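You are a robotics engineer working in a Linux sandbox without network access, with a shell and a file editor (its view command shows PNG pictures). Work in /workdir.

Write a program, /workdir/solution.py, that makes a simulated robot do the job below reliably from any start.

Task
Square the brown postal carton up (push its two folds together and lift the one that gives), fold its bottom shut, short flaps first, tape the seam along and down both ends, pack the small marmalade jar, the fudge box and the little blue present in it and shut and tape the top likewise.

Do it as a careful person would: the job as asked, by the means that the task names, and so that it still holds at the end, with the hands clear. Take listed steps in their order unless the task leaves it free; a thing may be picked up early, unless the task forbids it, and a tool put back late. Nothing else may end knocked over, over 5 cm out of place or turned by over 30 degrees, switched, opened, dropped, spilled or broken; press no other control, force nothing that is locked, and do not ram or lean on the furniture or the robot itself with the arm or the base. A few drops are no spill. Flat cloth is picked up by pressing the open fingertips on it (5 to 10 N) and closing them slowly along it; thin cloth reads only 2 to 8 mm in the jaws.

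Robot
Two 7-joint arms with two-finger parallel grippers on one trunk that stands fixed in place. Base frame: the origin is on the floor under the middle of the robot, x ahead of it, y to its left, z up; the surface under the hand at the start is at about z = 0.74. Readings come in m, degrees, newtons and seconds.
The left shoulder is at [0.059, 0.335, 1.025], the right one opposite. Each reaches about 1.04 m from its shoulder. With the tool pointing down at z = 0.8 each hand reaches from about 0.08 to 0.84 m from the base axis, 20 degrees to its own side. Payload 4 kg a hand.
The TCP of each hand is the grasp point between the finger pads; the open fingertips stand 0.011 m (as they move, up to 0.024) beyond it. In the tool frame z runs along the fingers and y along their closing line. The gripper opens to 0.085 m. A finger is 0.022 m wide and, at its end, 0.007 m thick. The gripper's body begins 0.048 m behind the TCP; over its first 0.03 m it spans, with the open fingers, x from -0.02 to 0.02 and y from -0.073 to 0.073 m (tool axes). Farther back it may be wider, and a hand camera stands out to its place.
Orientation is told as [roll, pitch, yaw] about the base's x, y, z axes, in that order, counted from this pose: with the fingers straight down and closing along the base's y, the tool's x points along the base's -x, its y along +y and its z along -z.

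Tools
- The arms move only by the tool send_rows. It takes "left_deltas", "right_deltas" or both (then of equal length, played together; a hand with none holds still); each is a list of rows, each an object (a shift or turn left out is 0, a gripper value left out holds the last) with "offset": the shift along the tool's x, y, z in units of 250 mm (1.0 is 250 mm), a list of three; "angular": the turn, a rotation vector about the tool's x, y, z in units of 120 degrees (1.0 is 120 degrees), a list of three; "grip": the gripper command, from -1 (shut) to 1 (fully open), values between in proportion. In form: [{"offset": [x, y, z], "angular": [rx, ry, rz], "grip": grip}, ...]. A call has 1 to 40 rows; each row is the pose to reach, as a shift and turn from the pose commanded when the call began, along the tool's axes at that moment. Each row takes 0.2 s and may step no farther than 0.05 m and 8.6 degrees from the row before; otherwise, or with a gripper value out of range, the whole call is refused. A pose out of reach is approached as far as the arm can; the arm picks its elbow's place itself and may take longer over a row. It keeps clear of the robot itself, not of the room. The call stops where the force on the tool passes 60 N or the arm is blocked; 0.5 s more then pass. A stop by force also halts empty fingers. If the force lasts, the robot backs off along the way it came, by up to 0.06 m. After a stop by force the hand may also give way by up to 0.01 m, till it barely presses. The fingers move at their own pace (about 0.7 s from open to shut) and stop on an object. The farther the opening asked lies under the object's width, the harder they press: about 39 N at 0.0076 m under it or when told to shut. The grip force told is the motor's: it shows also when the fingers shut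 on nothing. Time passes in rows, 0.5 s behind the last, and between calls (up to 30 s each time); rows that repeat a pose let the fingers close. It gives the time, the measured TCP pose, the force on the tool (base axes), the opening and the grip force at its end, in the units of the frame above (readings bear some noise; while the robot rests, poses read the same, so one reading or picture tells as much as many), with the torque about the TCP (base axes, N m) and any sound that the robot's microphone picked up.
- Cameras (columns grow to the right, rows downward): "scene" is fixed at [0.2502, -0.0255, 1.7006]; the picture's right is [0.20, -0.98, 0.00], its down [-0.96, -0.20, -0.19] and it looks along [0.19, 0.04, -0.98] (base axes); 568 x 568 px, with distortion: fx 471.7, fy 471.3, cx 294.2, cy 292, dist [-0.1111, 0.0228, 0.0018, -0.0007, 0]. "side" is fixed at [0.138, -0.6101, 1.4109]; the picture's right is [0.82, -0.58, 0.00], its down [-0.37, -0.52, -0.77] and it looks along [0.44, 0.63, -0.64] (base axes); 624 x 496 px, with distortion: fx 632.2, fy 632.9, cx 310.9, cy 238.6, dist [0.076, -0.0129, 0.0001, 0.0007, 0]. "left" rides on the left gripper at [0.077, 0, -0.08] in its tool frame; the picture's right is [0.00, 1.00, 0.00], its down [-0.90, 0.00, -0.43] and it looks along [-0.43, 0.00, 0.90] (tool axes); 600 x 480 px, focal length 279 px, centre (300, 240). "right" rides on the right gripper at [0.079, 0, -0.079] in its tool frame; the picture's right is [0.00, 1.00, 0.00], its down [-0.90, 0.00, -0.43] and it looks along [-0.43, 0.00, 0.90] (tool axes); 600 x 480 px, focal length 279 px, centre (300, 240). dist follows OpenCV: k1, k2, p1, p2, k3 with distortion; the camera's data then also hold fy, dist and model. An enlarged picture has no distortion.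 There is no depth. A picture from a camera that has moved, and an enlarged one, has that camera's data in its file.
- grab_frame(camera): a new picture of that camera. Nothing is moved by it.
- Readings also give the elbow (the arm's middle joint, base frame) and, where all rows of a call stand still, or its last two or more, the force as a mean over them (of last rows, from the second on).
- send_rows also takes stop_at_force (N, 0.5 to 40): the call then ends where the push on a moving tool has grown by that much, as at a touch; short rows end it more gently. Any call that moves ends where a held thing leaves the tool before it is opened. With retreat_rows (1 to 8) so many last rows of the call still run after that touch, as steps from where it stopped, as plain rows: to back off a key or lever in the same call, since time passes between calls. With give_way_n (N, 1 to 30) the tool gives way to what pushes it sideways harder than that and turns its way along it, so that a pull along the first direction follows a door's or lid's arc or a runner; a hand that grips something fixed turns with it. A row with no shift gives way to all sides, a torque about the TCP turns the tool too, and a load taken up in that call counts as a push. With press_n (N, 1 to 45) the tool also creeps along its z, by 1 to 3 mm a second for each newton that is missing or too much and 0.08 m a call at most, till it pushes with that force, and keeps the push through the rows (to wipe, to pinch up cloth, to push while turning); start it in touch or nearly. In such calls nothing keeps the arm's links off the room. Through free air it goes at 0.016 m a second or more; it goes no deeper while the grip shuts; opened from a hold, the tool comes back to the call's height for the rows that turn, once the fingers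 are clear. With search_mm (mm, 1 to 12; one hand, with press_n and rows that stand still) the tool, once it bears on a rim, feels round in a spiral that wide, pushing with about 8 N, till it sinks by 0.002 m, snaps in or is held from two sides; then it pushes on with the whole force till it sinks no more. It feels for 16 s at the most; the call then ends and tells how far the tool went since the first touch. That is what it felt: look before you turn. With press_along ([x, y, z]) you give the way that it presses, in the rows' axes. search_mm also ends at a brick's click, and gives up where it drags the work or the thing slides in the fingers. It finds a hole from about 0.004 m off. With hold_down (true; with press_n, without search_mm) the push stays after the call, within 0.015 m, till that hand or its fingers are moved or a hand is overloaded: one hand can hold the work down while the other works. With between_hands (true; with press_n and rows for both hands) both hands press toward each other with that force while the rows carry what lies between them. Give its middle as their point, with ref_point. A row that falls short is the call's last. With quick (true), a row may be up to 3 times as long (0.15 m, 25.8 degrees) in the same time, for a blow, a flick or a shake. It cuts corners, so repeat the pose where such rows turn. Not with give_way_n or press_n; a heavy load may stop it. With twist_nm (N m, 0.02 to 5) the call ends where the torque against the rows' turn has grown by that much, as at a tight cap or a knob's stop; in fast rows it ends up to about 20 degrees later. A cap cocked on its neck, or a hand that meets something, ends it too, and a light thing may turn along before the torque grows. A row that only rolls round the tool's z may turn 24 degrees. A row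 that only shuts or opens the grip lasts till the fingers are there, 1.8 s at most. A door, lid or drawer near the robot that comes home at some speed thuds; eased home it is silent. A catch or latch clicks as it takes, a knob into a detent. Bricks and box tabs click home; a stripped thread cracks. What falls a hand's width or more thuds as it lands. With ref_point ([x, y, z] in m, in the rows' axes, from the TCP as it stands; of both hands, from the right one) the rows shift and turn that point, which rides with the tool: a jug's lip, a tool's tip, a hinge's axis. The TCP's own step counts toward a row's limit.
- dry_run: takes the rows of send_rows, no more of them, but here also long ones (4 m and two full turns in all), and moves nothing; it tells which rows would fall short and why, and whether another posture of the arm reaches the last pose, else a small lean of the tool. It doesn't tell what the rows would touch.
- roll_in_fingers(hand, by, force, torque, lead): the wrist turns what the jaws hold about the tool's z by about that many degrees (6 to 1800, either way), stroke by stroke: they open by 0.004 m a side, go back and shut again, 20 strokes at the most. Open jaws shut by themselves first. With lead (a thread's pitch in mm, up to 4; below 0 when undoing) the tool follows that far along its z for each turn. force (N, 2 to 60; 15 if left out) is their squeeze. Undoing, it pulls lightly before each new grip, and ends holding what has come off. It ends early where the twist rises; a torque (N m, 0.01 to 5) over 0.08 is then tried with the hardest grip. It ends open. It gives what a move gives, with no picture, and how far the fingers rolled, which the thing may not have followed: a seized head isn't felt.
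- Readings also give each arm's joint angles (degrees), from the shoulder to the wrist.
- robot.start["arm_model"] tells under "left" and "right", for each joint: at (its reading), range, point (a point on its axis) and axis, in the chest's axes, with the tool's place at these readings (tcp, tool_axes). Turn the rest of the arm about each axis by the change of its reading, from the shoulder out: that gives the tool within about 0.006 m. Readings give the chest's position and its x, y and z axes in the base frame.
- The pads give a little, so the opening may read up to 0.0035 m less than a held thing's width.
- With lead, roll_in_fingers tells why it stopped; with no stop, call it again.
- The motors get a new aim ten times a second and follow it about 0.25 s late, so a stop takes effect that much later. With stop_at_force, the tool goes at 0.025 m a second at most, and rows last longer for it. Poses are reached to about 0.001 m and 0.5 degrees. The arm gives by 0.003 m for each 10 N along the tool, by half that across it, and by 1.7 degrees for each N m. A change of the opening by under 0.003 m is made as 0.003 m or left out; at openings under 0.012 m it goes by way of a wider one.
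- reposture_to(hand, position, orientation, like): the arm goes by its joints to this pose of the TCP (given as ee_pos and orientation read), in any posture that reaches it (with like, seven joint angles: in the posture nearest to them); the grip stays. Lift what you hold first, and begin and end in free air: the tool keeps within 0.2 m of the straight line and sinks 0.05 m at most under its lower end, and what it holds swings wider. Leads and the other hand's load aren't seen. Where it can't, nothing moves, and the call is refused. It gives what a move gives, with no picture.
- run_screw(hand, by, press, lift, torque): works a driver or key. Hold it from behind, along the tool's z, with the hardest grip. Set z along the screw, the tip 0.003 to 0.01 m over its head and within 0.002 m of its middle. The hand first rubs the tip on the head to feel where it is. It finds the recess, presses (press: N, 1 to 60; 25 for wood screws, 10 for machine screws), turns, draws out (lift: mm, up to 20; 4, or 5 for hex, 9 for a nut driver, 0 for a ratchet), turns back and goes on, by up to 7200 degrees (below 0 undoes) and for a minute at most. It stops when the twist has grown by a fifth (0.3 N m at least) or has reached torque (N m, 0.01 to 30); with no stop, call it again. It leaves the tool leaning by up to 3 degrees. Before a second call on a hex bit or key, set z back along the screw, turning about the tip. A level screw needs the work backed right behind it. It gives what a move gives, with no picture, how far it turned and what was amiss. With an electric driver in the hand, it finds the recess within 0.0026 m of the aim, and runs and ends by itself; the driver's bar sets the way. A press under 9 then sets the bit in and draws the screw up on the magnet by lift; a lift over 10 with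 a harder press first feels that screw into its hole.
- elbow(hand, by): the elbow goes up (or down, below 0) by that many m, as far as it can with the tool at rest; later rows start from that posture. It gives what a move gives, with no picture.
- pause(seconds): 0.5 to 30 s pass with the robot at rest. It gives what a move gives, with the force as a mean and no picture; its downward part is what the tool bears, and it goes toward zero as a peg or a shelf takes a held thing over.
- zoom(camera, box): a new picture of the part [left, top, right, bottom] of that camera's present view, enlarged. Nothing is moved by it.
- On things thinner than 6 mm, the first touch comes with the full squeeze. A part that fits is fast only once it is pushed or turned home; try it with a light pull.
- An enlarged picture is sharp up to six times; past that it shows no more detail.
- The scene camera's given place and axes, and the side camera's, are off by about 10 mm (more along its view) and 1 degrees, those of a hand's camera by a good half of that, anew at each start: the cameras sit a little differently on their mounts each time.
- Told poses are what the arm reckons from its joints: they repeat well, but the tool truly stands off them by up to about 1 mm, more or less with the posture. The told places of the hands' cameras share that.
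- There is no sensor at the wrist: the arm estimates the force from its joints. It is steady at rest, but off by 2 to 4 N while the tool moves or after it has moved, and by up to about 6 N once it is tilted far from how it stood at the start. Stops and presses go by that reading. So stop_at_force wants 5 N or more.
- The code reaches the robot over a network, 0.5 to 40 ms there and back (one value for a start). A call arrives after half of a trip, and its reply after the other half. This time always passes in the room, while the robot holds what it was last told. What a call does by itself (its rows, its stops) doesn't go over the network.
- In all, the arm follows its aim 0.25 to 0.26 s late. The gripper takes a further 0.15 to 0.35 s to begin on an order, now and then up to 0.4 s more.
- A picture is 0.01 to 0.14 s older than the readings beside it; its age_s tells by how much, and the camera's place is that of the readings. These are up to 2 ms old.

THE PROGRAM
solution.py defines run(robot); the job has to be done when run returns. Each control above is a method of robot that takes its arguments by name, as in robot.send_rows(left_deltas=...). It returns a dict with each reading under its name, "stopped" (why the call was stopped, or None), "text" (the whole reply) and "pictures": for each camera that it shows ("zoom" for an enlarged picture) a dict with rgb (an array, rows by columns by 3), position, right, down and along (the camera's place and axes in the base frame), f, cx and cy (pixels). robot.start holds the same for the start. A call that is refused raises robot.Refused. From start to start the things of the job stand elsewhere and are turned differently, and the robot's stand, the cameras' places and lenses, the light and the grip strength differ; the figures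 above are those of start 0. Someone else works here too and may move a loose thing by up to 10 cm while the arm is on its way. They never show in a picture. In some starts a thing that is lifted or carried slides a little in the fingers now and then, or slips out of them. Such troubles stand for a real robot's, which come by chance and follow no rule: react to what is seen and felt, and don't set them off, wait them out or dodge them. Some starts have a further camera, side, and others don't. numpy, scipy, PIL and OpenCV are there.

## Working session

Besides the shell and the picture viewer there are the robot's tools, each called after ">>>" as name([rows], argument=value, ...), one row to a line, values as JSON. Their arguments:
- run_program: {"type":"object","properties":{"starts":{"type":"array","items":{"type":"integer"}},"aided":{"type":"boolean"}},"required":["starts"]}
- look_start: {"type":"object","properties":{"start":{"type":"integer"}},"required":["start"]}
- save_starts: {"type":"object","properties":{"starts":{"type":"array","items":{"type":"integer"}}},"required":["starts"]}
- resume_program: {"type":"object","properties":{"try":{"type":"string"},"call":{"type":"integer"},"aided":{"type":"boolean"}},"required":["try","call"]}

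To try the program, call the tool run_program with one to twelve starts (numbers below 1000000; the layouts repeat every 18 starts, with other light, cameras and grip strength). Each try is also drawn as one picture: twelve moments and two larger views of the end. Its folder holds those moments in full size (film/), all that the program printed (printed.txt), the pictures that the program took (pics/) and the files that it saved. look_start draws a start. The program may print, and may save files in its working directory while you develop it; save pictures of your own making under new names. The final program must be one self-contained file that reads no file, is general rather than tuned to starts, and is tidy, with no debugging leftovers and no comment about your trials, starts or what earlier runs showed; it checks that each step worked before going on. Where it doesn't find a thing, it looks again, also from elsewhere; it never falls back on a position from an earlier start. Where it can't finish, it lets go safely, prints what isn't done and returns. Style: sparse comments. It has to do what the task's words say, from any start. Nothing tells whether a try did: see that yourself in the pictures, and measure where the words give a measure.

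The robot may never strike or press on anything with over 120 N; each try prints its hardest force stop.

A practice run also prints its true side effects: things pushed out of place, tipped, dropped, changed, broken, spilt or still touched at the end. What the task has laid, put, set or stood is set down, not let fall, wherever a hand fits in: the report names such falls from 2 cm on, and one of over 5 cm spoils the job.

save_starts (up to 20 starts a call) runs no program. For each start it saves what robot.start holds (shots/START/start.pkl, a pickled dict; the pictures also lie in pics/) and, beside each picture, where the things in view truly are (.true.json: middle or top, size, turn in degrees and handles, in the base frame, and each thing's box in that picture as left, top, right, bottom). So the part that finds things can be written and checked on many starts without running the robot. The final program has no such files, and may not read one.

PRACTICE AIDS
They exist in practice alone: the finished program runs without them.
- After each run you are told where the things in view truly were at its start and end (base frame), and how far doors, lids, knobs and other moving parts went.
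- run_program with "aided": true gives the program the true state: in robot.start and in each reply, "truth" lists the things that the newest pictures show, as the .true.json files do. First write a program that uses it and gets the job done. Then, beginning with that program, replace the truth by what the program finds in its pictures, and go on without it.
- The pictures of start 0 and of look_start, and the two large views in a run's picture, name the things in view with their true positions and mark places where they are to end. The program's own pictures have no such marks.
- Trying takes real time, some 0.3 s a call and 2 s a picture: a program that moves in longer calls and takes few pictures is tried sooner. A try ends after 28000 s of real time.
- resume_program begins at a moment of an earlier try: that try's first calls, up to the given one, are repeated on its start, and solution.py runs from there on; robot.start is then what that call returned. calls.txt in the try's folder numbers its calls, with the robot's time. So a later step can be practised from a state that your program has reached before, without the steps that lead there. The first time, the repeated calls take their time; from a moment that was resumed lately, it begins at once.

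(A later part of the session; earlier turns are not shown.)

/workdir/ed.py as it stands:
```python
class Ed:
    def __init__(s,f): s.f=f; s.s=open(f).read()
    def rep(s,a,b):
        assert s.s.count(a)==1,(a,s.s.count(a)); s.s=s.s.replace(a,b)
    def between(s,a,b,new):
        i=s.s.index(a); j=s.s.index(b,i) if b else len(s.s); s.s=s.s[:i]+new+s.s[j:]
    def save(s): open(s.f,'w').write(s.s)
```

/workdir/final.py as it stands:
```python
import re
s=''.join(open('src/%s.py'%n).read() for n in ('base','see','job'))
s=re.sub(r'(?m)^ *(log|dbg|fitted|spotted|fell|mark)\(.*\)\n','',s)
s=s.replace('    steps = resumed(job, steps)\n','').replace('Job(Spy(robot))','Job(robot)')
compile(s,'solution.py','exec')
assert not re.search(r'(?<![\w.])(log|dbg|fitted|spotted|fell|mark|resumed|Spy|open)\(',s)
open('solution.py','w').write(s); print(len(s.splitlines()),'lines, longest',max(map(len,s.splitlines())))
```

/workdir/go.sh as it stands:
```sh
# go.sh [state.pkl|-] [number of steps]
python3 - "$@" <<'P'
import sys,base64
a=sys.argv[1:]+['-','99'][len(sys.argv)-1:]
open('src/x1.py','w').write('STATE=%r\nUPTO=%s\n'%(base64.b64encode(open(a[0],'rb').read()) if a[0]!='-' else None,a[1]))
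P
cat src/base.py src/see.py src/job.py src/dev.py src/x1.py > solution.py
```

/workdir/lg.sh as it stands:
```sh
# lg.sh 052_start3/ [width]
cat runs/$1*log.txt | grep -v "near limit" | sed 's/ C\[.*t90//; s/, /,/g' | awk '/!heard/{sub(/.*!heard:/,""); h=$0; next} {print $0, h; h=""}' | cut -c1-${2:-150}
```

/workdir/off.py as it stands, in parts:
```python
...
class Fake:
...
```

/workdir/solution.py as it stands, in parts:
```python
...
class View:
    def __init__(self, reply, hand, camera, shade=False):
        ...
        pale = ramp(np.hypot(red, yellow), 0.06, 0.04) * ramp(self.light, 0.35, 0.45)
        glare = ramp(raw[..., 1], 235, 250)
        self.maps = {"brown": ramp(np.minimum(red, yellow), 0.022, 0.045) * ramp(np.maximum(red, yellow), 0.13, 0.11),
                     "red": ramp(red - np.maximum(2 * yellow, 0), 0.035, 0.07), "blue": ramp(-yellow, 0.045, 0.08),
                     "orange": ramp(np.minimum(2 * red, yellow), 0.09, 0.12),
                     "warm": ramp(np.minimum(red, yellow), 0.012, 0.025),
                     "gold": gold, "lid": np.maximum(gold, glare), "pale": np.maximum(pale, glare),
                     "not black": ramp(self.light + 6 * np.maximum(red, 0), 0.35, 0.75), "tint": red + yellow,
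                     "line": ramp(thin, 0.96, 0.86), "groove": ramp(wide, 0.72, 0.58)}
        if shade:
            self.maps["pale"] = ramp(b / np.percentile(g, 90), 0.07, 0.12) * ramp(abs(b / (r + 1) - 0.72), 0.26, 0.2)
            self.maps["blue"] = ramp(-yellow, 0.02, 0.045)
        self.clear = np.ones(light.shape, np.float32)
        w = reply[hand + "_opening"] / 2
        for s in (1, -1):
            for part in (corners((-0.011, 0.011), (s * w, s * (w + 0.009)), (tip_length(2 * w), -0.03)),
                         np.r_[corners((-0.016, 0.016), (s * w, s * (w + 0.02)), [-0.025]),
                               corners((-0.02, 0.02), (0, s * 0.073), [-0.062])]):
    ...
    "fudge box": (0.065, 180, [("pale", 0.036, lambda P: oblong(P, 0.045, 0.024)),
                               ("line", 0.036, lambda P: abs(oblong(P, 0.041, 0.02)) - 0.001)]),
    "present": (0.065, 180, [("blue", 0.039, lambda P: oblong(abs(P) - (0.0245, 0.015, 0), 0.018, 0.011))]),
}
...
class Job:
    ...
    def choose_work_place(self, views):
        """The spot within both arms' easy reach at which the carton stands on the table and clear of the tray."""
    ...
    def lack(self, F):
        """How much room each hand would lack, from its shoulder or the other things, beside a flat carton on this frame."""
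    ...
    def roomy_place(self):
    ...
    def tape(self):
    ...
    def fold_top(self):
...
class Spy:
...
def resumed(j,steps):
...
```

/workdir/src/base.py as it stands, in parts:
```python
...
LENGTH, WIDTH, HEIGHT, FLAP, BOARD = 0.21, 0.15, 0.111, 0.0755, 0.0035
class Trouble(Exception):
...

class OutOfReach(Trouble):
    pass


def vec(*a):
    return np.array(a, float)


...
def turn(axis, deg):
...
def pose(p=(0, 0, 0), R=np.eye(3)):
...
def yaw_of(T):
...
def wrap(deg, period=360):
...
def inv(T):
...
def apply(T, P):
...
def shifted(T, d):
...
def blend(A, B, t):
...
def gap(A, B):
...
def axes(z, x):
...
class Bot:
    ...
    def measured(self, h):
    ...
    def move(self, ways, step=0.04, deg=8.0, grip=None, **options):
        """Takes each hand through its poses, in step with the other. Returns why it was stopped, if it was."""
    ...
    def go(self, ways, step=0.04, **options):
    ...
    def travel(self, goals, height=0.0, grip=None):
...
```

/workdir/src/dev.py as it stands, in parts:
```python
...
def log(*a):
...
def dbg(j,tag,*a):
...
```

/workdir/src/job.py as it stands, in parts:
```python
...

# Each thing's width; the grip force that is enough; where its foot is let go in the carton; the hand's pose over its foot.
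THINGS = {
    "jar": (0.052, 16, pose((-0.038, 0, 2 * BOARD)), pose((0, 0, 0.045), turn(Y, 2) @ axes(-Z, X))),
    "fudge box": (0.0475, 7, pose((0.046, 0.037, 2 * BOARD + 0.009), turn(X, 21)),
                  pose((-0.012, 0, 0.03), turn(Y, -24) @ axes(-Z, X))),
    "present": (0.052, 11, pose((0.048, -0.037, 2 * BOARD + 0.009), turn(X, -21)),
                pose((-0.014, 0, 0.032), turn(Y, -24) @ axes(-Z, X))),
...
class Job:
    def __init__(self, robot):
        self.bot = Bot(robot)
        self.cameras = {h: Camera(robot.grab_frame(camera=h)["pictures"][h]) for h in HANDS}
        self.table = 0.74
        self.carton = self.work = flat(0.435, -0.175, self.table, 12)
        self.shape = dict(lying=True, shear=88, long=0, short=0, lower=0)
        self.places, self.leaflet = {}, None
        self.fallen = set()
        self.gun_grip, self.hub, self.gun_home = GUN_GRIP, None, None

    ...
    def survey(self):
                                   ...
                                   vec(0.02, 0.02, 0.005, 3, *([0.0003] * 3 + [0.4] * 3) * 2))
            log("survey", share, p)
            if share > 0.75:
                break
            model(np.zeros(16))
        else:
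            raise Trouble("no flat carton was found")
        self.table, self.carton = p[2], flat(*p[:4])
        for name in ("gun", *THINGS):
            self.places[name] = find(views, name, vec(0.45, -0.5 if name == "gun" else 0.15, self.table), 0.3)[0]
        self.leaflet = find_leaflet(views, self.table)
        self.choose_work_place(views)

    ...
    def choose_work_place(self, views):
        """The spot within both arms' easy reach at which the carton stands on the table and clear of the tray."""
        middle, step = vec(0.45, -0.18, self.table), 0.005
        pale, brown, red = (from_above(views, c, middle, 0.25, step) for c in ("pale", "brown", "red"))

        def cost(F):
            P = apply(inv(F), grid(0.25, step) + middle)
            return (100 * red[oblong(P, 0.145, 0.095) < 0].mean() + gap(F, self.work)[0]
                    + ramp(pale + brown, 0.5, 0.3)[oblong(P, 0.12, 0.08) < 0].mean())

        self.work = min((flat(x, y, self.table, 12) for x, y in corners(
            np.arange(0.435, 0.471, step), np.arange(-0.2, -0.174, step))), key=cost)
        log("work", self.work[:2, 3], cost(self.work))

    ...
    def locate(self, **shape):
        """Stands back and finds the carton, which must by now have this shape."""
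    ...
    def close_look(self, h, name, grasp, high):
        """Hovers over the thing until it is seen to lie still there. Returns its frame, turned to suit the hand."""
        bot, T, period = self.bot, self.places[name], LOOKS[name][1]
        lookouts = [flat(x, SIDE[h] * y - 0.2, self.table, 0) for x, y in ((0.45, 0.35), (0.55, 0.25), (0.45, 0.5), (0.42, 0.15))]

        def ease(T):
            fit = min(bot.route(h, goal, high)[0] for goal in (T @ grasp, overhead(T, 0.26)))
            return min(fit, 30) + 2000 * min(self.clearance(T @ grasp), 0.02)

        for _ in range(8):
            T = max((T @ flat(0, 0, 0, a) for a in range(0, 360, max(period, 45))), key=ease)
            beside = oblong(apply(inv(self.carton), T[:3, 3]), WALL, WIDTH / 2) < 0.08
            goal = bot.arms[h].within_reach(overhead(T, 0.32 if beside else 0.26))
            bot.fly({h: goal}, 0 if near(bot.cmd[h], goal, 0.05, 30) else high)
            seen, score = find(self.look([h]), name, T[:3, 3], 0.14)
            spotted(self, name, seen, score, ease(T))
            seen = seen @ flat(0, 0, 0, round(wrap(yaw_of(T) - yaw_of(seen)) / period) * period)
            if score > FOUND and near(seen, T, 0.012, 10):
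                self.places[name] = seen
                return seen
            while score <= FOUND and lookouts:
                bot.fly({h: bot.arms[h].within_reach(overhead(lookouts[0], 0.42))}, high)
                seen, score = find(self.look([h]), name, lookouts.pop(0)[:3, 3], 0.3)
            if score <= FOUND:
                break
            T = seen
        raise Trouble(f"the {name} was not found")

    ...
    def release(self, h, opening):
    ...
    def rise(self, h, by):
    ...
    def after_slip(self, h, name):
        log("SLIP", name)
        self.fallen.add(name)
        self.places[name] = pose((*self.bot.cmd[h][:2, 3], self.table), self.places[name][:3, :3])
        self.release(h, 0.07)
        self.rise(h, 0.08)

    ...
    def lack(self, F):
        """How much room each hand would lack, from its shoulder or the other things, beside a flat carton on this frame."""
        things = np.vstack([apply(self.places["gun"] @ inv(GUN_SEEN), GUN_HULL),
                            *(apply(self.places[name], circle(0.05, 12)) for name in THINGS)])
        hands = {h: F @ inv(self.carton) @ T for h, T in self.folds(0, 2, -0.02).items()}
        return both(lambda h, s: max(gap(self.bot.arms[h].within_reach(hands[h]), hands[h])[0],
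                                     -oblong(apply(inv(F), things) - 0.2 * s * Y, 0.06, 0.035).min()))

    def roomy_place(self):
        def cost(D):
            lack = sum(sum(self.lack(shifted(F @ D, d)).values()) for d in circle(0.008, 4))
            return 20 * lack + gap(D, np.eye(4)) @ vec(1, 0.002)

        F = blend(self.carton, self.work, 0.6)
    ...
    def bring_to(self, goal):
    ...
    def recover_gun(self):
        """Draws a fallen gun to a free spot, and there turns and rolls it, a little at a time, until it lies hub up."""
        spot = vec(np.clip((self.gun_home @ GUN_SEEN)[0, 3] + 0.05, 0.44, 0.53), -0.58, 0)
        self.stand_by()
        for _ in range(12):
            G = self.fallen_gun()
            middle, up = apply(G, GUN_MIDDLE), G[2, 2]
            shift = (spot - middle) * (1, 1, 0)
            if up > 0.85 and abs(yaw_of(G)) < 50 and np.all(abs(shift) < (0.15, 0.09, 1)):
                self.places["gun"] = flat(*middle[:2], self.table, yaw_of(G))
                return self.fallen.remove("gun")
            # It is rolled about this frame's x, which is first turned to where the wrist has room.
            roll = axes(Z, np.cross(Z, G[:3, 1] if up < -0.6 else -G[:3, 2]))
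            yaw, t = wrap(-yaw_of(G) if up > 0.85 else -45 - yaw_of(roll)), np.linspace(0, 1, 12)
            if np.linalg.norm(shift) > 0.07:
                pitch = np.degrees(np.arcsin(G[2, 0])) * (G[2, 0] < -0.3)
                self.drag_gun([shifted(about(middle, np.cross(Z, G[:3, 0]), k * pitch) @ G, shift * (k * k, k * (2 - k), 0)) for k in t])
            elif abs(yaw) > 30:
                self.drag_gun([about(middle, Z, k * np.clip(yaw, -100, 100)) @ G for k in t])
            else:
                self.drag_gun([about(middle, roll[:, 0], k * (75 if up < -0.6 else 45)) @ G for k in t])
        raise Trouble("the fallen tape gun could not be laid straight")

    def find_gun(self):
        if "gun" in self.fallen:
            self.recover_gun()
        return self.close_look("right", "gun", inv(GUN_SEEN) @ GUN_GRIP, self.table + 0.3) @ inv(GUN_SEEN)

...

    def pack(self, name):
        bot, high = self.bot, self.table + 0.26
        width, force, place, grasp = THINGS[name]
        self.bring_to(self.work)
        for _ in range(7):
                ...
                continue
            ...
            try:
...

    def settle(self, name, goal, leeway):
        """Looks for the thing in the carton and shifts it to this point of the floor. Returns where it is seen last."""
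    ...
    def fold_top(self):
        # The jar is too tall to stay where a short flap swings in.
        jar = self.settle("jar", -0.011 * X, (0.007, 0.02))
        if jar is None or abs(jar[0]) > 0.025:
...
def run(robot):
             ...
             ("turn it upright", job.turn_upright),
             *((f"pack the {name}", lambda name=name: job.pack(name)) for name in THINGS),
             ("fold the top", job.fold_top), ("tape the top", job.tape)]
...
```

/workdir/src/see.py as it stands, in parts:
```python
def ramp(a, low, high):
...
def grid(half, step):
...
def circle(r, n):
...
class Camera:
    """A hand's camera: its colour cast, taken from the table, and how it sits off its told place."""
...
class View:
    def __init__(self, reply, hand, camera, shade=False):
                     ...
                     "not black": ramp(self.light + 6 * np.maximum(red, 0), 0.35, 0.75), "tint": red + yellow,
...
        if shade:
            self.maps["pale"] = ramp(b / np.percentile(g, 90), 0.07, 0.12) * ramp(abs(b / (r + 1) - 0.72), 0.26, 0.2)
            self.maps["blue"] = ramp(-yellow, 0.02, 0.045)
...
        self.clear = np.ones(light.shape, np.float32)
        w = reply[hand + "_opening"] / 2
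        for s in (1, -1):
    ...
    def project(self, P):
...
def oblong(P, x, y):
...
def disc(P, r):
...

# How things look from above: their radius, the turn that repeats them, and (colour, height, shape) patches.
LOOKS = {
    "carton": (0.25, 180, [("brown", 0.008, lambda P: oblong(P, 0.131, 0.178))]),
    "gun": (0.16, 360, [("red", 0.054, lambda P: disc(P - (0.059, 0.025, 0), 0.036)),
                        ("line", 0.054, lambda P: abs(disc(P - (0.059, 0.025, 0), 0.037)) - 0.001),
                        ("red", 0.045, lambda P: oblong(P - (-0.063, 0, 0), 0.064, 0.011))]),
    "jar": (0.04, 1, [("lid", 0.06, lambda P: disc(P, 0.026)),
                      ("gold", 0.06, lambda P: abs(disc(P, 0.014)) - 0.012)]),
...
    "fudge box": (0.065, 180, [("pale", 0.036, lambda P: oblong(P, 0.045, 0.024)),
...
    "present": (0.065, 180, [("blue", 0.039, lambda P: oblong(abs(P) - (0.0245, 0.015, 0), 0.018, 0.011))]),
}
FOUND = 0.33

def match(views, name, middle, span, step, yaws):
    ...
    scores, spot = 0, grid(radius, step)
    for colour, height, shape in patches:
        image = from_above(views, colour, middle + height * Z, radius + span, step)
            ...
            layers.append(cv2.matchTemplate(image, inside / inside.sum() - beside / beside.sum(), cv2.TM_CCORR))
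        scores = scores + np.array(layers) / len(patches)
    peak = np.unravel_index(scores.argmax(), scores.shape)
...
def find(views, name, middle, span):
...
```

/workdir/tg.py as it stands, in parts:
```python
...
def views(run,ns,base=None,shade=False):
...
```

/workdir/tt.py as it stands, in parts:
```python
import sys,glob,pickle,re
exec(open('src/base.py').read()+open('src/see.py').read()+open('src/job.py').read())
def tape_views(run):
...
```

```bash
cd /workdir && bash lg.sh 072_start25/ 220 | sed 's/FL\[.*FR\[[-0-9,]*\]//'; python3 mont.py v/a.jpg 2 600 $(ls runs/072_start25/g*.png | tail -3) $(ls runs/072_start25/g*.png | tail -5 | head -1)
```

```text
  #4 spot fudge box [0.336,0.133] 20 score 0.77 ease 70 err [-0.1  0.7] 0 
  #7 spot fudge box [0.336,0.133] -161 score 0.65 ease 0 err [-0.1  0.7] 0 
#8 grasp 0.0467 11.9   
  #17 spot fudge box [0.431,0.202] -73 score 0.19 ease 0 err [-100.3   59.9] 77 
  #19 spot fudge box [0.438,0.196] -74 score 0.33 ease 0 err [-97.6  51.8] 76 
  #21 spot fudge box [0.442,0.173] -74 score 0.32 ease 0 err [-104.8   29.6] 76 
[{'name': 'fudge box','centre': [0.548,0.2,0.756],'size': [0.09,0.048,0.032],'yaw': 30.0,'tilt': 0,'foot_top_z': [0.74,0.772]}] 
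  #23 spot jar [0.36,0.06] -2 score 0.87 ease 70 err [-2.8 -2. ] -0 
#29 laid    
  #33 spot jar [0.492,0.065] -2 score 0.16 ease 0 err [ -9.2 -28.7] 0 
  #35 spot jar [0.508,0.057] -2 score 0.15 ease 0 err [ -1.4 -13.3] 0 
  #37 spot jar [0.506,0.057] -2 score 0.15 ease 0 err [ -1.5 -14.5] 0 
[{'name': 'small marmalade jar','centre': [0.521,0.056,0.766],'size': [0.052,0.052,0.057],'yaw': -90.0,'tilt': 90,'foot_top_z': [0.737,0.795]}] 
```

View /workdir/v/a.jpg

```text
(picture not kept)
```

```bash
cd /workdir && python3 - <<'E'
from ed import Ed
e=Ed('src/see.py')
e.rep('''                     "line": ramp(thin, 0.96, 0.86), "groove": ramp(wide, 0.72, 0.58)}
''','''                     "line": ramp(thin, 0.96, 0.86), "groove": ramp(wide, 0.72, 0.58),
                     "marmalade": ramp(np.minimum(red / 2, yellow), 0.08, 0.11)}
''')
e.rep('''        self.clear = np.ones(light.shape, np.float32)
''','''        self.maps["ink"] = self.maps["line"] * cv2.morphologyEx(self.maps["pale"], cv2.MORPH_CLOSE, np.ones((9, 9), np.uint8))
        self.clear = np.ones(light.shape, np.float32)
''')
e.rep('''                               ("line", 0.036, lambda P: abs(oblong(P, 0.041, 0.02)) - 0.001)]),
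''','''                               ("ink", 0.036, lambda P: abs(oblong(P, 0.041, 0.02)) - 0.001),
                               ("ink", 0.033, lambda P: abs(oblong(P, 0.0415, 0.0205)) - 0.0007)]),
''')
e.rep('''    "fudge box": (0.065''','''    "toppled jar": (0.045, 90, [("orange", 0.035, lambda P: oblong(P, 0.0275, 0.0275)),
                                ("marmalade", 0.035, lambda P: oblong(P, 0.026, 0.026))]),
    "fudge box": (0.065''')
e.save()
E
cat > tf.py <<'E'
import sys,glob,pickle,re
exec(open('src/base.py').read()+open('src/see.py').read()+open('src/job.py').read())
def load(run,n,cams,shade=False):
    f=f'runs/{run}/g{n:03d}_left.pkl'; r=pickle.load(open(f,'rb')); r['pictures']['left']['rgb']=cv2.imread(f[:-3]+'png')[...,::-1]
    c=Camera.__new__(Camera); c.__dict__.update(cams['left']); return View(r,'left',c,shade),r.get('truth',[])
def cams(run): return pickle.load(open(max(glob.glob(f'runs/{run}/state*.pkl'),key=lambda f:int(f.split('state')[1][:-4])),'rb'))[1]['cams']
def ev(v,truth,name,z=.7395,span=.14):
    t=[t for t in truth if name.split()[-1] in t['name']][0]
    F,s=find([v],name,vec(*t['centre'][:2],z)+(.011,.007,0),span)
    return '%.2f(%d,%d)'%(s,1000*np.linalg.norm(F[:2,3]-t['centre'][:2]),wrap(yaw_of(F)-t['yaw'],LOOKS[name][1]))
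if __name__=='__main__':
    c=cams('069_start25')
    print('table',[ev(*load('072_start25',n,c),'fudge box') for n in (13,17,19,21,33,35,37)])
    print('jar',[ev(*load('072_start25',n,c),'toppled jar',span=.3) for n in (33,35,37)])
    for run in sorted(glob.glob('runs/069*')+glob.glob('runs/066*')):
        run=run[5:]; c=cams(run); L=open(f'runs/{run}/log.txt').read()
        o=[ev(*load(run,int(n),c),'fudge box') for n in re.findall(r'#(\d+) spot fudge',L)]
        m=re.search(r'#(\d+) placed.*\n(   .*\n)*inside fudge',L)
        if m:
            n=min(k for k in [int(f[-12:-9]) for f in glob.glob(f'runs/{run}/g*left.pkl')] if k>int(m[1]))
            v,t=load(run,n,c,True); o.append('in '+ev(v,t,'fudge box',.7435,.09)+' false jar '+ev(v,t,'toppled jar',.7435,.09))
        print(run,*o)
E
python3 tf.py
```

```text
Traceback (most recent call last):
  File "/workdir/tf.py", line 13, in <module>
    print('table',[ev(*load('072_start25',n,c),'fudge box') for n in (13,17,19,21,33,35,37)])
                       ~~~~^^^^^^^^^^^^^^^^^^^
  File "/workdir/tf.py", line 4, in load
    f=f'runs/{run}/g{n:03d}_left.pkl'; r=pickle.load(open(f,'rb')); r['pictures']['left']['rgb']=cv2.imread(f[:-3]+'png')[...,::-1]
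                                                     ~~~~^^^^^^^^
FileNotFoundError: [Errno 2] No such file or directory: 'runs/072_start25/g013_left.pkl'
```

```bash
cd /workdir && sed -i 's/(13,17,19/(14,17,19/' tf.py && ls runs/072_start25/g*.pkl | tr '\n' ' ' | sed 's/runs.072_start25.//g'; python3 tf.py
```

```text
g001_left.pkl g002_right.pkl g004_left.pkl g007_left.pkl g014_left.pkl g017_left.pkl g019_left.pkl g021_left.pkl g023_left.pkl g033_left.pkl g035_left.pkl g037_left.pkl table ['0.25(11,0)', '0.25(3,0)', '0.25(3,0)', '0.25(1,0)', '0.25(2,0)', '0.21(2,0)', '0.24(1,0)']
jar ['0.39(5,-3)', '0.46(4,-6)', '0.46(2,-6)']
066_start16 0.71(3,0) 0.51(3,0) in 0.65(4,0) false jar 0.26(8,15)
066_start19 0.67(2,0) 0.48(3,1) in 0.67(5,0) false jar 0.30(11,36)
066_start20 0.72(1,0) 0.61(0,0) in 0.68(2,0) false jar 0.31(8,-4)
066_start21 0.72(2,0) 0.49(2,1) in 0.68(3,0) false jar 0.28(9,30)
066_start22 0.69(1,0) 0.54(1,0) in 0.61(0,0) false jar 0.26(7,-42)
066_start23 0.74(3,0) 0.56(3,0) in 0.68(3,0) false jar 0.23(10,11)
069_start24 0.69(4,0) 0.69(4,0) 0.44(5,0) in 0.65(5,0) false jar 0.23(10,-17)
069_start25 0.77(1,0) 0.59(1,0) in 0.56(2,0) false jar 0.31(5,25)
069_start26 0.76(1,0) 0.62(2,0) in 0.54(3,0) false jar 0.31(6,-24)
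069_start27
069_start28 0.74(2,0) 0.61(2,0) in 0.71(2,0) false jar 0.29(10,16)
069_start29 0.76(2,0) 0.64(2,0) in 0.57(2,0) false jar 0.30(6,-27)
069_start30 0.73(1,0) 0.61(1,0) in 0.68(3,0) false jar 0.24(11,20)
069_start31 0.76(3,0) 0.61(3,0) in 0.74(4,0) false jar 0.33(10,-39)
```

```bash
cd /workdir && python3 - <<'E'
from ed import Ed
e=Ed('src/see.py')
e.between('''# How things look from above''','''FOUND = 0.33''','''# How things look from above: their radius, the turn that repeats them, and (colour, weight, height, shape) patches.
LOOKS = {
    "carton": (0.25, 180, [("brown", 1, 0.008, lambda P: oblong(P, 0.131, 0.178))]),
    "gun": (0.16, 360, [("red", 0.33, 0.054, lambda P: disc(P - (0.059, 0.025, 0), 0.036)),
                        ("line", 0.33, 0.054, lambda P: abs(disc(P - (0.059, 0.025, 0), 0.037)) - 0.001),
                        ("red", 0.33, 0.045, lambda P: oblong(P - (-0.063, 0, 0), 0.064, 0.011))]),
    "jar": (0.04, 1, [("lid", 0.5, 0.06, lambda P: disc(P, 0.026)),
                      ("gold", 0.5, 0.06, lambda P: abs(disc(P, 0.014)) - 0.012)]),
    "toppled jar": (0.045, 90, [("orange", 0.7, 0.03, lambda P: oblong(P, 0.0275, 0.0275)),
                                ("marmalade", 0.7, 0.03, lambda P: oblong(P, 0.026, 0.026))]),
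    "fudge box": (0.065, 180, [("pale", 0.4, 0.036, lambda P: oblong(P, 0.045, 0.024)),
                               ("ink", 0.9, 0.035, lambda P: abs(oblong(P, 0.041, 0.02)) - 0.001),
                               ("ink", 0.4, 0.035, lambda P: oblong(P, 0.03, 0.007))]),
    "present": (0.065, 180, [("blue", 1, 0.039, lambda P: oblong(abs(P) - (0.0245, 0.015, 0), 0.018, 0.011))]),
}
''')
e.rep("for colour, height, shape in patches:","for colour, weight, height, shape in patches:")
e.rep("scores + np.array(layers) / len(patches)","scores + weight * np.array(layers)")
e.save()
E
python3 tf.py | cut -c1-100; python3 - <<'E'
from tf import *
c=cams('069_start25')
for n in (33,35,37):
    v,t=load('072_start25',n,c); uv=v.project(vec(.548,.2,.77)).astype(int); cv2.circle(v.clear,tuple(map(int,uv)),70,0,-1); uv=v.project(vec(.521,.056,.77)).astype(int)
    print([round(float(v.maps[k][uv[1]-15:uv[1]+15,uv[0]-15:uv[0]+15].mean()),2) for k in ('orange','marmalade','red')],v.rgb[uv[1]+5,uv[0]+8].round())
    cv2.circle(v.clear,tuple(map(int,uv)),50,0,-1)
    print('false',[(find([v],k,vec(.5,.05,.74),.3)[1].round(2)) for k in ('fudge box','toppled jar')])
E
```

```text
table ['0.41(2,0)', '0.58(3,0)', '0.59(4,0)', '0.59(1,0)', '0.60(2,0)', '0.51(1,0)', '0.57(1,0)']
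jar ['0.55(6,-7)', '0.64(5,-7)', '0.65(3,-8)']
066_start16 1.15(3,0) 0.83(3,0) in 1.08(4,0) false jar 0.36(9,11)
066_start19 1.11(2,0) 0.76(3,0) in 1.10(5,0) false jar 0.42(12,39)
066_start20 1.15(0,0) 0.93(0,0) in 1.12(2,0) false jar 0.41(9,-3)
066_start21 1.14(2,0) 0.78(2,1) in 1.11(3,0) false jar 0.38(10,29)
066_start22 1.12(1,0) 0.82(1,0) in 1.00(0,0) false jar 0.36(8,-40)
066_start23 1.17(3,0) 0.90(3,0) in 1.11(3,0) false jar 0.32(13,13)
069_start24 1.12(4,0) 1.13(4,0) 0.70(5,0) in 1.08(5,0) false jar 0.33(10,-30)
069_start25 1.19(1,0) 0.89(1,0) in 0.85(2,0) false jar 0.42(7,-37)
069_start26 1.19(2,0) 0.93(2,0) in 0.88(3,0) false jar 0.42(7,-6)
069_start27
069_start28 1.19(2,0) 0.91(2,0) in 1.15(2,0) false jar 0.39(12,19)
069_start29 1.20(2,0) 0.98(2,0) in 0.95(1,0) false jar 0.40(8,-27)
069_start30 1.14(1,0) 0.93(1,0) in 1.09(3,0) false jar 0.32(12,10)
069_start31 1.20(3,0) 0.93(3,0) in 1.16(3,0) false jar 0.44(11,-37)
[0.57, 0.46, 0.03] [175. 145. 144.]
false [np.float32(0.3), np.float32(0.15)]
[0.69, 0.7, 0.05] [136.  69.  35.]
false [np.float32(0.32), np.float32(0.02)]
[0.69, 0.7, 0.05] [143.  68.  14.]
false [np.float32(0.23), np.float32(0.0)]
```

```bash
cd /workdir && python3 - <<'E'
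from ed import Ed
e=Ed('src/see.py')
e.rep('("pale", 0.4,','("pale", 0.3,'); e.rep('("ink", 0.9,','("ink", 0.75,'); e.rep('("ink", 0.4,','("ink", 0.35,')
e.save()
e=Ed('src/base.py')
e.rep('''class OutOfReach(Trouble):
    pass
''','''class OutOfReach(Trouble):
    pass


class NotFound(Trouble):
    pass
''')
e.save()
e=Ed('src/job.py')
e.rep('''    "fudge box": (0.0475''','''    "toppled jar": (0.0545, 16, pose((-0.038, 0, 2 * BOARD)), pose((0, 0, 0.026), turn(Y, 2) @ axes(-Z, X))),
    "fudge box": (0.0475''')
e.rep('''# Each thing's width; the grip''','''CONTENTS = ("jar", "fudge box", "present")
# Each thing's width; the grip''')
e.rep('''for name in ("gun", *THINGS):''','''for name in ("gun", *CONTENTS):''')
e.rep('''circle(0.05, 12)) for name in THINGS)])''','''circle(0.05, 12)) for name in CONTENTS)])''')
e.rep('''job.pack(name)) for name in THINGS),''','''job.pack(name)) for name in CONTENTS),''')
e.rep('''raise Trouble(f"the {name} was not found")''','''raise NotFound(f"the {name} was not found")''')
e.rep('''        self.places, self.leaflet = {}, None
        self.fallen = set()
''','''        self.places, self.leaflet, self.tray = {}, None, None
        self.jar, self.gun_fallen = "jar", False
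''')
e.rep('''        self.fallen.add(name)
''','''        self.gun_fallen |= name == "gun"
''')
e.rep('''                return self.fallen.remove("gun")
''','''                self.gun_fallen = False
                return
''')
e.rep('''if "gun" in self.fallen:''','''if self.gun_fallen:''')
e.rep('''for c in ("pale", "brown", "red"))

''','''for c in ("pale", "brown", "red"))
        self.tray = (grid(0.25, step) + middle)[cv2.blur(red, (3, 3)) > 0.8]

''')
e.rep('''            return 20 * lack + gap(D, np.eye(4)) @ vec(1, 0.002)
''','''            brush = -sum(oblong(apply(inv(blend(self.carton, F @ D, t)), self.tray), 0.14, 0.21).min(initial=0) for t in (0.5, 1))
            return 20 * (lack + brush) + gap(D, np.eye(4)) @ vec(1, 0.002)
''')
e.between('''    def pack(self, name):''','''    def settle(self''','''    def put_in(self, name):
        """False if the thing could not be gripped."""
        bot, high = self.bot, self.table + 0.26
        width, force, place, grasp = THINGS[name]
        T = self.close_look("left", name, grasp, high) @ pose(0.003 * Z) @ grasp
        if not self.grasp("left", name, T, width, width + 0.02, force):
            return False
        goal = self.carton @ place @ grasp
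        way = [self.carton @ pose((place[0, 3], 0, z)) @ grasp for z in (0.225, 0.15)] + [shifted(goal, 0.07 * Z)]
        self.rise("left", 0.08)
        bot.travel({"left": way[0]}, high)
        bot.go({"left": way}, 0.012, deg=5)
        bot.move({"left": shifted(goal, -0.003 * Z)}, 0.004, stop_at_force=8)
        dbg(self, "placed", bot.measured("left")[2, 3] - goal[2, 3])
        self.release("left", width + 0.009)
        bot.go({"left": way[-1]}, 0.008)
        bot.go({"left": way[::-1]}, 0.02, deg=5)
        return True

    def pack(self, name):
        self.bring_to(self.work)
        for _ in range(8):
            try:
                if not self.put_in(name):
                    continue
            except Slipped:
                self.after_slip("left", name)
            except NotFound:
                if name != "jar":
                    raise
                name = self.jar = "toppled jar"
                self.places[name] = self.places["jar"]
            if self.settle(name, THINGS[name][2][:3, 3] * (1, 1, 0), (0.009 if name == self.jar else 0.022, 0.02)) is not None:
                return self.locate()
        raise Trouble(f"the {name} could not be carried to the carton")

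''')
e.rep('''jar = self.settle("jar", ''','''jar = self.settle(self.jar, ''')
e.save()
E
cat off.py; grep -l "\['left'\]\|\['right'\]" runs/06[2-9]*/log.txt
```

```text
# offline job
import pickle,json,glob
for f in ('base','see','job'): exec(open('src/%s.py'%f).read())
def log(*a): print(*[np.round(x,4).tolist() if isinstance(x,(np.ndarray,float)) else x for x in a])
class Fake:
    def __init__(s,n): s.start=pickle.load(open('shots/%d/start.pkl'%n,'rb'))
    def grab_frame(s,camera): return s.start
def truths(s):
    T={}
    for f in glob.glob(f'shots/{s}/pics/*.true.json'):
        d=json.load(open(f))
        for t in (d if isinstance(d,list) else d.get('things',d.get('truth'))): T[t['name']]=t
    return T
runs/062_start0/log.txt
runs/065_start16/log.txt
runs/066_start16/log.txt
runs/069_start24/log.txt
```

```bash
cd /workdir && cat > tr_.py <<'E'
from off import *
for run in ('062_start0','066_start16','069_start24'):
    j=Job(Fake(0)); fs=sorted(glob.glob(f'runs/{run}/state*.pkl'),key=lambda f:int(f.split('state')[1][:-4])); d=pickle.load(open(fs[1],'rb'))[1]
    for h,c in d.pop('cams').items(): j.cameras[h].__dict__.update(c)
    j.__dict__.update(d); views=[]
    for f in sorted(glob.glob(f'runs/{run}/g*.pkl'))[2:8]:
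        r=pickle.load(open(f,'rb')); h=f.split('_')[-1][:-4]; r['pictures'][h]['rgb']=cv2.imread(f[:-3]+'png')[...,::-1]; views.append(View(r,h,j.cameras[h]))
    j.choose_work_place(views); tray=j.tray
    for j.tray in (tray[:0],tray):
        F=j.roomy_place(); log(run,j.carton[:2,3],yaw_of(j.carton),'->',F[:2,3],yaw_of(F),j.lack(F),len(j.tray),oblong(apply(inv(F),tray),.131,.18).min(initial=1))
E
python3 tr_.py; cat > src/x2.py <<'E'

def run(robot):
    j=Job(Spy(robot)); b=j.bot
    resumed(j,[("pack the jar",None)])
    for n in CONTENTS: j.pack(n)
    j.fold_top(); j.tape()
E
sh go.sh runs/069_start25/state138.pkl && cat src/x2.py >> solution.py; tail -1 runs/072_start25/calls.txt
```

```text
work [0.435, -0.175] 0.0
062_start0 [0.4015, -0.1225] -34.8057 -> [0.4216, -0.154] -6.7223 {'left': np.float64(0.0), 'right': np.float64(0.0)} 0 1.0
062_start0 [0.4015, -0.1225] -34.8057 -> [0.4216, -0.154] -6.7223 {'left': np.float64(0.0), 'right': np.float64(0.0)} 0 1.0
work [0.435, -0.175] 0.0
066_start16 [0.4659, -0.1862] -3.6935 -> [0.4444, -0.1496] 5.7226 {'left': np.float64(0.0), 'right': np.float64(0.0)} 0 0.1005
066_start16 [0.4659, -0.1862] -3.6935 -> [0.4444, -0.1496] 5.7226 {'left': np.float64(0.0), 'right': np.float64(0.0)} 4 0.1005
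work [0.435, -0.175] 0.0005
069_start24 [0.5178, -0.2873] 0.5913 -> [0.4681, -0.2199] 7.4365 {'left': np.float64(0.0), 'right': np.float64(0.0)} 0 -0.0117
069_start24 [0.5178, -0.2873] 0.5913 -> [0.4548, -0.2721] 7.4365 {'left': np.float64(0.0), 'right': np.float64(0.0)} 341 0.0283
175 404.1 s grab_frame
```

>>> resume_program(try="072_start25", call=174, aided=true)

```text
start 25: the program ran to its end; ended at 904 s after 204 calls; force stops 0; side effects: none; picture: runs/073_start25/film.png
truly, at the start (base frame, m): brown postal carton middle [0.4, -0.215, 0.742], turned -90.0 degrees; small marmalade jar middle [0.358, 0.057, 0.772], turned -164.0 degrees; brown postal carton inside top [0.35, -0.215, 0.818], turned -90.0 degrees; fudge box middle [0.336, 0.134, 0.76], turned -161.0 degrees; little blue present middle [0.314, 0.211, 0.762], turned -166.0 degrees; red present tray middle [0.336, 0.134, 0.746], turned -164.0 degrees; brown postal carton back top flap middle [0.494, -0.365, 0.751], turned to 0.0 degrees (shut 90.0, open 0.0); brown postal carton back wall middle [0.4, -0.365, 0.751], turned to 178.0 degrees (shut 90.0, open 0.0); brown postal carton back bottom flap middle [0.306, -0.365, 0.751], turned to 0.0 degrees (shut 90.0, open 0.0); brown postal carton left top flap middle [0.49, -0.185, 0.748], turned to 0.0 degrees (shut 90.0, open 0.0); red tape gun middle [0.42, -0.61, 0.769], turned 0.0 degrees; brown postal carton front top flap middle [0.494, -0.215, 0.742], turned to 0.0 degrees (shut 90.0, open 0.0); brown postal carton left wall middle [0.4, -0.185, 0.748], turned to 2.0 degrees (shut 90.0, open 0.0); brown postal carton front bottom flap middle [0.306, -0.215, 0.742], turned to 0.0 degrees (shut 90.0, open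 0.0); carton leaflet middle [0.76, -0.27, 0.873], turned -90.0 degrees; brown postal carton left bottom flap middle [0.31, -0.185, 0.748], turned to 0.0 degrees (shut 90.0, open 0.0)
truly, at the end (base frame, m): brown postal carton middle [0.424, -0.098, 0.797], turned 12.0 degrees; small marmalade jar middle [0.432, -0.178, 0.769], turned 14.0 degrees; fudge box middle [0.481, -0.118, 0.763], turned -175.0 degrees; little blue present middle [0.505, -0.192, 0.765], turned 9.0 degrees; brown postal carton front top flap middle [0.432, -0.135, 0.853], turned to 90.3 degrees (shut 90.0, open 0.0); brown postal carton back top flap middle [0.448, -0.211, 0.853], turned to 90.3 degrees (shut 90.0, open 0.0); brown postal carton left top flap middle [0.373, -0.188, 0.849], turned to 90.2 degrees (shut 90.0, open 0.0); brown postal carton right top flap middle [0.507, -0.158, 0.849], turned to 90.6 degrees (shut 90.0, open 0.0); brown postal carton back wall middle [0.456, -0.248, 0.797], turned to 89.8 degrees (shut 90.0, open 0.0); brown postal carton left wall middle [0.336, -0.196, 0.797], turned to 90.2 degrees (shut 90.0, open 0.0); brown postal carton right wall middle [0.545, -0.15, 0.797], turned to 90.2 degrees (shut 90.0, open 0.0); red present tray middle [0.336, 0.134, 0.746], turned -164.0 degrees; red tape gun middle [0.417, -0.611, 0.769], turned 1.0 degrees; brown postal carton left bottom flap middle [0.373, -0.188, 0.745], turned to 89.7 degrees (shut 90.0, open 0.0); carton leaflet middle [0.76, -0.27, 0.873], turned -90.0 degrees
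truly, parts that move: brown postal carton back top flap turns from 90 (shut) to 0 (open) degrees: 0 at the start, -1.5 to 90.3 on the way, 90.3 at the end; brown postal carton back wall turns from 90 (shut) to 0 (open) degrees: 178 at the start, 89.5 to 178 on the way, 89.8 at the end; brown postal carton back bottom flap turns from 90 (shut) to 0 (open) degrees: 0 at the start, 0 to 90.2 on the way, 90 at the end; brown postal carton left top flap turns from 90 (shut) to 0 (open) degrees: 0 at the start, 0 to 141.9 on the way, 90.2 at the end; brown postal carton front top flap turns from 90 (shut) to 0 (open) degrees: 0 at the start, -1.5 to 90.4 on the way, 90.3 at the end; brown postal carton left wall turns from 90 (shut) to 0 (open) degrees: 2 at the start, 2 to 90.5 on the way, 90.2 at the end; brown postal carton front bottom flap turns from 90 (shut) to 0 (open) degrees: 0 at the start, 0 to 90.3 on the way, 90 at the end; brown postal carton left bottom flap turns from 90 (shut) to 0 (open) degrees: 0 at the start, 0 to 90 on the way, 89.7 at the end
```

```bash
cd /workdir && bash lg.sh 073_start25/ 200 | grep -v "^#[0-9]* \[" | sed 's/FL\[.*FR\[[-0-9,]*\]//' | cut -c1-100
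```

```text
  #4 spot jar [0.477,0.058] -2 score 0.53 ease 70 err [ -2.3 -44.1] 0 
  #6 spot jar [0.489,0.058] -2 score 0.16 ease 70 err [ -2.1 -31.6] 0 
inside toppled jar [-0.0532,-0.0352,-0.0] 3.8251 0.2778262 
  #18 spot toppled jar [0.508,0.058] -9 score 0.50 ease 69  
  #20 spot toppled jar [0.526,0.056] -9 score 0.65 ease 70  
  #23 spot toppled jar [0.526,0.055] -8 score 0.65 ease 70  
  #26 spot toppled jar [0.526,0.053] -90 score 0.79 ease 0  
#27 grasp 0.0589 40.7   
  #31 spot toppled jar [0.531,0.054] -12 score 0.67 ease 70  
  #34 spot toppled jar [0.532,0.052] -94 score 0.78 ease 0  
#35 grasp 0.0575 40.7   
   #39  STOP row 19 (left hand): the force on the tool changed by as much as  
#39 placed 0.0034   
inside toppled jar [-0.0345,0.0063,-0.0] 0.7057 0.6877074 
  #47 fit [0.438,-0.175] [12.2,0.1,2.3] 0.97 err [ 2.2 -0.1] yaw 12.0 shear -0  
  #49 spot fudge box [0.244,0.133] -76 score 0.17 ease 70 err [-296.8   94.1] 74 
  #53 spot fudge box [0.55,0.2] 29 score 0.48 ease 60 err [ 1.5 -0.9] -0 
  #56 spot fudge box [0.549,0.199] -150 score 0.34 ease 0 err [ 0.1 -1.2] -0 
#57 grasp 0.0467 11.0   
   #61  STOP row 19 (left hand): the force on the tool changed by as much as  
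#61 placed 0.0021   
inside fudge box [0.0476,0.0357,-0.0] 0.7924 0.8810674 
  #70 fit [0.438,-0.176] [12.1,0.1,0.6] 0.97 err [ 2.3 -1.1] yaw 12.0 shear -0  
  #72 spot present [0.314,0.21] 14 score 0.74 ease 68 err [0.2 0.6] 0 
  #75 spot present [0.314,0.21] -166 score 0.75 ease 0 err [0.2 0.6] 0 
#76 grasp 0.052 19.9   
#81 placed -0.0011   
inside present [0.0492,-0.0305,-0.0] -3.8949 0.69042355 
  #90 fit [0.438,-0.178] [12.1,0.3,-0.4] 0.98 err [ 1.7 -0.6] yaw 12.0 shear -0  
inside toppled jar [-0.0359,0.0063,-0.0] -0.5592 0.6402824 
  #102 fit [0.438,-0.176] [11.4,0.2,-0.5] 0.98 err [ 2.  -0.7] yaw 12.0 shear -0  
inside toppled jar [-0.0124,0.0033,-0.0] -4.0469 0.5035971 
  #107 fit [0.439,-0.176] [11.4,0.0,-0.2] 0.98 err [ 2.3 -0.1] yaw 12.0 shear -0  
#110 short  ltf=136 rtf=142  
  #117 fit [0.439,-0.175] [11.6,0.3,-0.6] 0.99 err [ 2.4 -0.7] yaw 12.0 shear -0 ltf=83 rtf=87 
   #119  STOP row 17 (right hand): the force on the tool changed by as much as 
#119 jam  btf=26 ftf=32 ltf=84 rtf=87  
  #124 fit [0.439,-0.175] [11.5,0.2,14.8] 0.95 err [ 2.4 -0.7] yaw 12.0 shear -0 btf=14 ftf=16 ltf=8
#127 short  btf=9 ftf=12 ltf=142 rtf=149  
  #134 fit [0.438,-0.173] [11.8,0.0,10.5] 0.99 err [ 2.6 -0.8] yaw 12.0 shear -0 btf=9 ftf=11 ltf=86
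#137 long    
  #142 fit [0.437,-0.173] [11.9,-0.1,52.7] 0.98 err [ 1.9 -0.2] yaw 12.0 shear -0 btf=52 ftf=52 ltf=
#146 hold    
  #148 spot gun [0.396,-0.629] 1 score 0.80 ease 65 err [ 0.9 -1.1] 0 
  #151 spot gun [0.396,-0.629] 1 score 0.50 ease 0 err [ 0.9 -1.1] 0 
#152 grasp 0.0221 41.3   g[36,-17,3] 
hub [-0.1072,0.0578,0.0274,-0.2125,-0.1163,0.0001] 1.0 
slid [-0.0,0.0007,0.0004,-0.5318,0.9603,-1.2576] 1.0 
slid [0.0001,0.0014,0.0002,-0.348,0.0139,-1.1358] 1.0 
slid [-0.0002,0.0012,0.0,-0.3745,-0.155,-1.1322] 1.0 
slid [-0.0001,0.0009,-0.0001,-0.4139,0.5048,-1.4431] 1.0 
slid [-0.0009,0.0015,-0.0001,-0.0003,1.3622,-0.6971] 1.0 
slid [0.0029,0.0011,-0.0001,-0.2341,-1.8006,-0.344] 1.0 
  #190 spot gun [0.396,-0.631] 2 score 0.82 ease 66 err [ 1.9 -2.1] 1 
  #195 fit [0.442,-0.173] [12.3,-0.0,81.1] 0.99 err [ 2.4 -0.2] yaw 12.0 shear -0  
taped [1.0,1.0,1.0,1.0] 
  #204 fit [0.442,-0.173] [12.3,-0.1,81.2] 0.99 err [ 2.4 -0.3] yaw 12.0 shear -0  
```

```bash
cd /workdir && python3 final.py && awk 'length>128' solution.py | wc -l && python3 - <<'E'
import ast,re
s=open('solution.py').read(); t=ast.parse(s)
names=[n.name for n in ast.walk(t) if isinstance(n,(ast.FunctionDef,ast.ClassDef))]+[x.id for n in t.body if isinstance(n,ast.Assign) for x in ast.walk(n.targets[0]) if isinstance(x,ast.Name)]+[a.asname or a.name for n in t.body if isinstance(n,(ast.Import,ast.ImportFrom)) for a in n.names]
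print('unused',[n for n in names if len(re.findall(r'\b%s\b'%n,s))<2])
for f in ast.walk(t):
    if isinstance(f,ast.FunctionDef):
        st={x.id for x in ast.walk(f) if isinstance(x,ast.Name) and isinstance(x.ctx,ast.Store)}; ld={x.id for x in ast.walk(f) if isinstance(x,ast.Name) and isinstance(x.ctx,ast.Load)}
        if st-ld-{'_'}: print(f.name,st-ld-{'_'})
E
```

```text
1407 lines, longest 137
9
unused ['run', 'map_coordinates']
find {'radius'}
lift_gun {'share'}
```

```bash
cd /workdir && grep -h "^hub" runs/0[67]*/log.txt runs/059*/log.txt | awk '{print $NF}' | sort -n | head -4 | tr '\n' ' '; awk 'length>124 {print FILENAME": "FNR": "$0}' src/base.py src/see.py src/job.py
```

```text
0.9412 0.942 0.9538 0.9677 src/see.py: 39:                       corners(np.linspace(-0.007, 0.005, 6), [y], [z]), corners([-x], [y], end - np.linspace(0.004, 0.02, 6))]
src/see.py: 82:         self.maps["ink"] = self.maps["line"] * cv2.morphologyEx(self.maps["pale"], cv2.MORPH_CLOSE, np.ones((9, 9), np.uint8))
src/see.py: 186:     blank = np.r_[corners([0], np.linspace(-0.2, 0.2, 9), (0.02, 0.135)), corners([0], (-0.26, -0.21, 0.21, 0.26), (0.05, 0.09))]
src/see.py: 269: GUN_HULL = np.r_[HUB + circle(0.053, 24), HUB + circle(0.053, 24) - 0.052 * Z, corners([-0.295], (0.023, 0.045), (-0.016, 0.016)),
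src/job.py: 148:         lookouts = [flat(x, SIDE[h] * y - 0.2, self.table, 0) for x, y in ((0.45, 0.35), (0.55, 0.25), (0.45, 0.5), (0.42, 0.15))]
src/job.py: 229:             brush = -sum(oblong(apply(inv(blend(self.carton, F @ D, t)), self.tray), 0.14, 0.21).min(initial=0) for t in (0.5, 1))
src/job.py: 290:         bot.go(chain(folds(a, 25, np.interp(a, [0, 35, 65], [0.016, 0.008, 0.005])) for a in range(10, 81, 10)), 0.01, deg=4)
src/job.py: 302:         """Clamps the long walls, the left fingers as a pivot, turns the near end up and sets the carton down on the goal."""
src/job.py: 420:         return [self.gun_tipped(flat(0.46, y, self.table + 0.06, yaw), pitch) for y, yaw, pitch in keys] + [ready @ self.gun_grip]
src/job.py: 482:                 self.drag_gun([shifted(about(middle, np.cross(Z, G[:3, 0]), k * pitch) @ G, shift * (k * k, k * (2 - k), 0)) for k in t])
src/job.py: 622:         for back, up, lean in ((0.007, 0.002, 38), (0.005, 0.004, 32), (0.004, 0.01, 30), (0.002, 0.016, 26), (0, 0.024, 22)):
src/job.py: 644:             for P in (corners([s * WALL], [0], np.linspace(-0.045, -0.012, 8)), corners(s * np.linspace(0, 0.095, 12), [0], [0])):
src/job.py: 645:                 tape, card = (sample(view.maps["tint"], view.project(apply(top, [P + y * Y, P - y * Y]))) for y in (0.01, 0.045))
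src/job.py: 707:             if self.settle(name, THINGS[name][2][:3, 3] * (1, 1, 0), (0.009 if name == self.jar else 0.022, 0.02)) is not None:
src/job.py: 731:             if not (bot.move({"left": [hand(p * X, 0.215), hand(p * X, 0.14), hand(p, 0.07)]}, 0.015, deg=5, stop_at_force=10)
src/job.py: 735:                 bot.move({"left": [hand(p, 0.003), hand(goal, lift + 0.003), hand(goal, lift - 0.002)]}, 0.003, stop_at_force=15)
```

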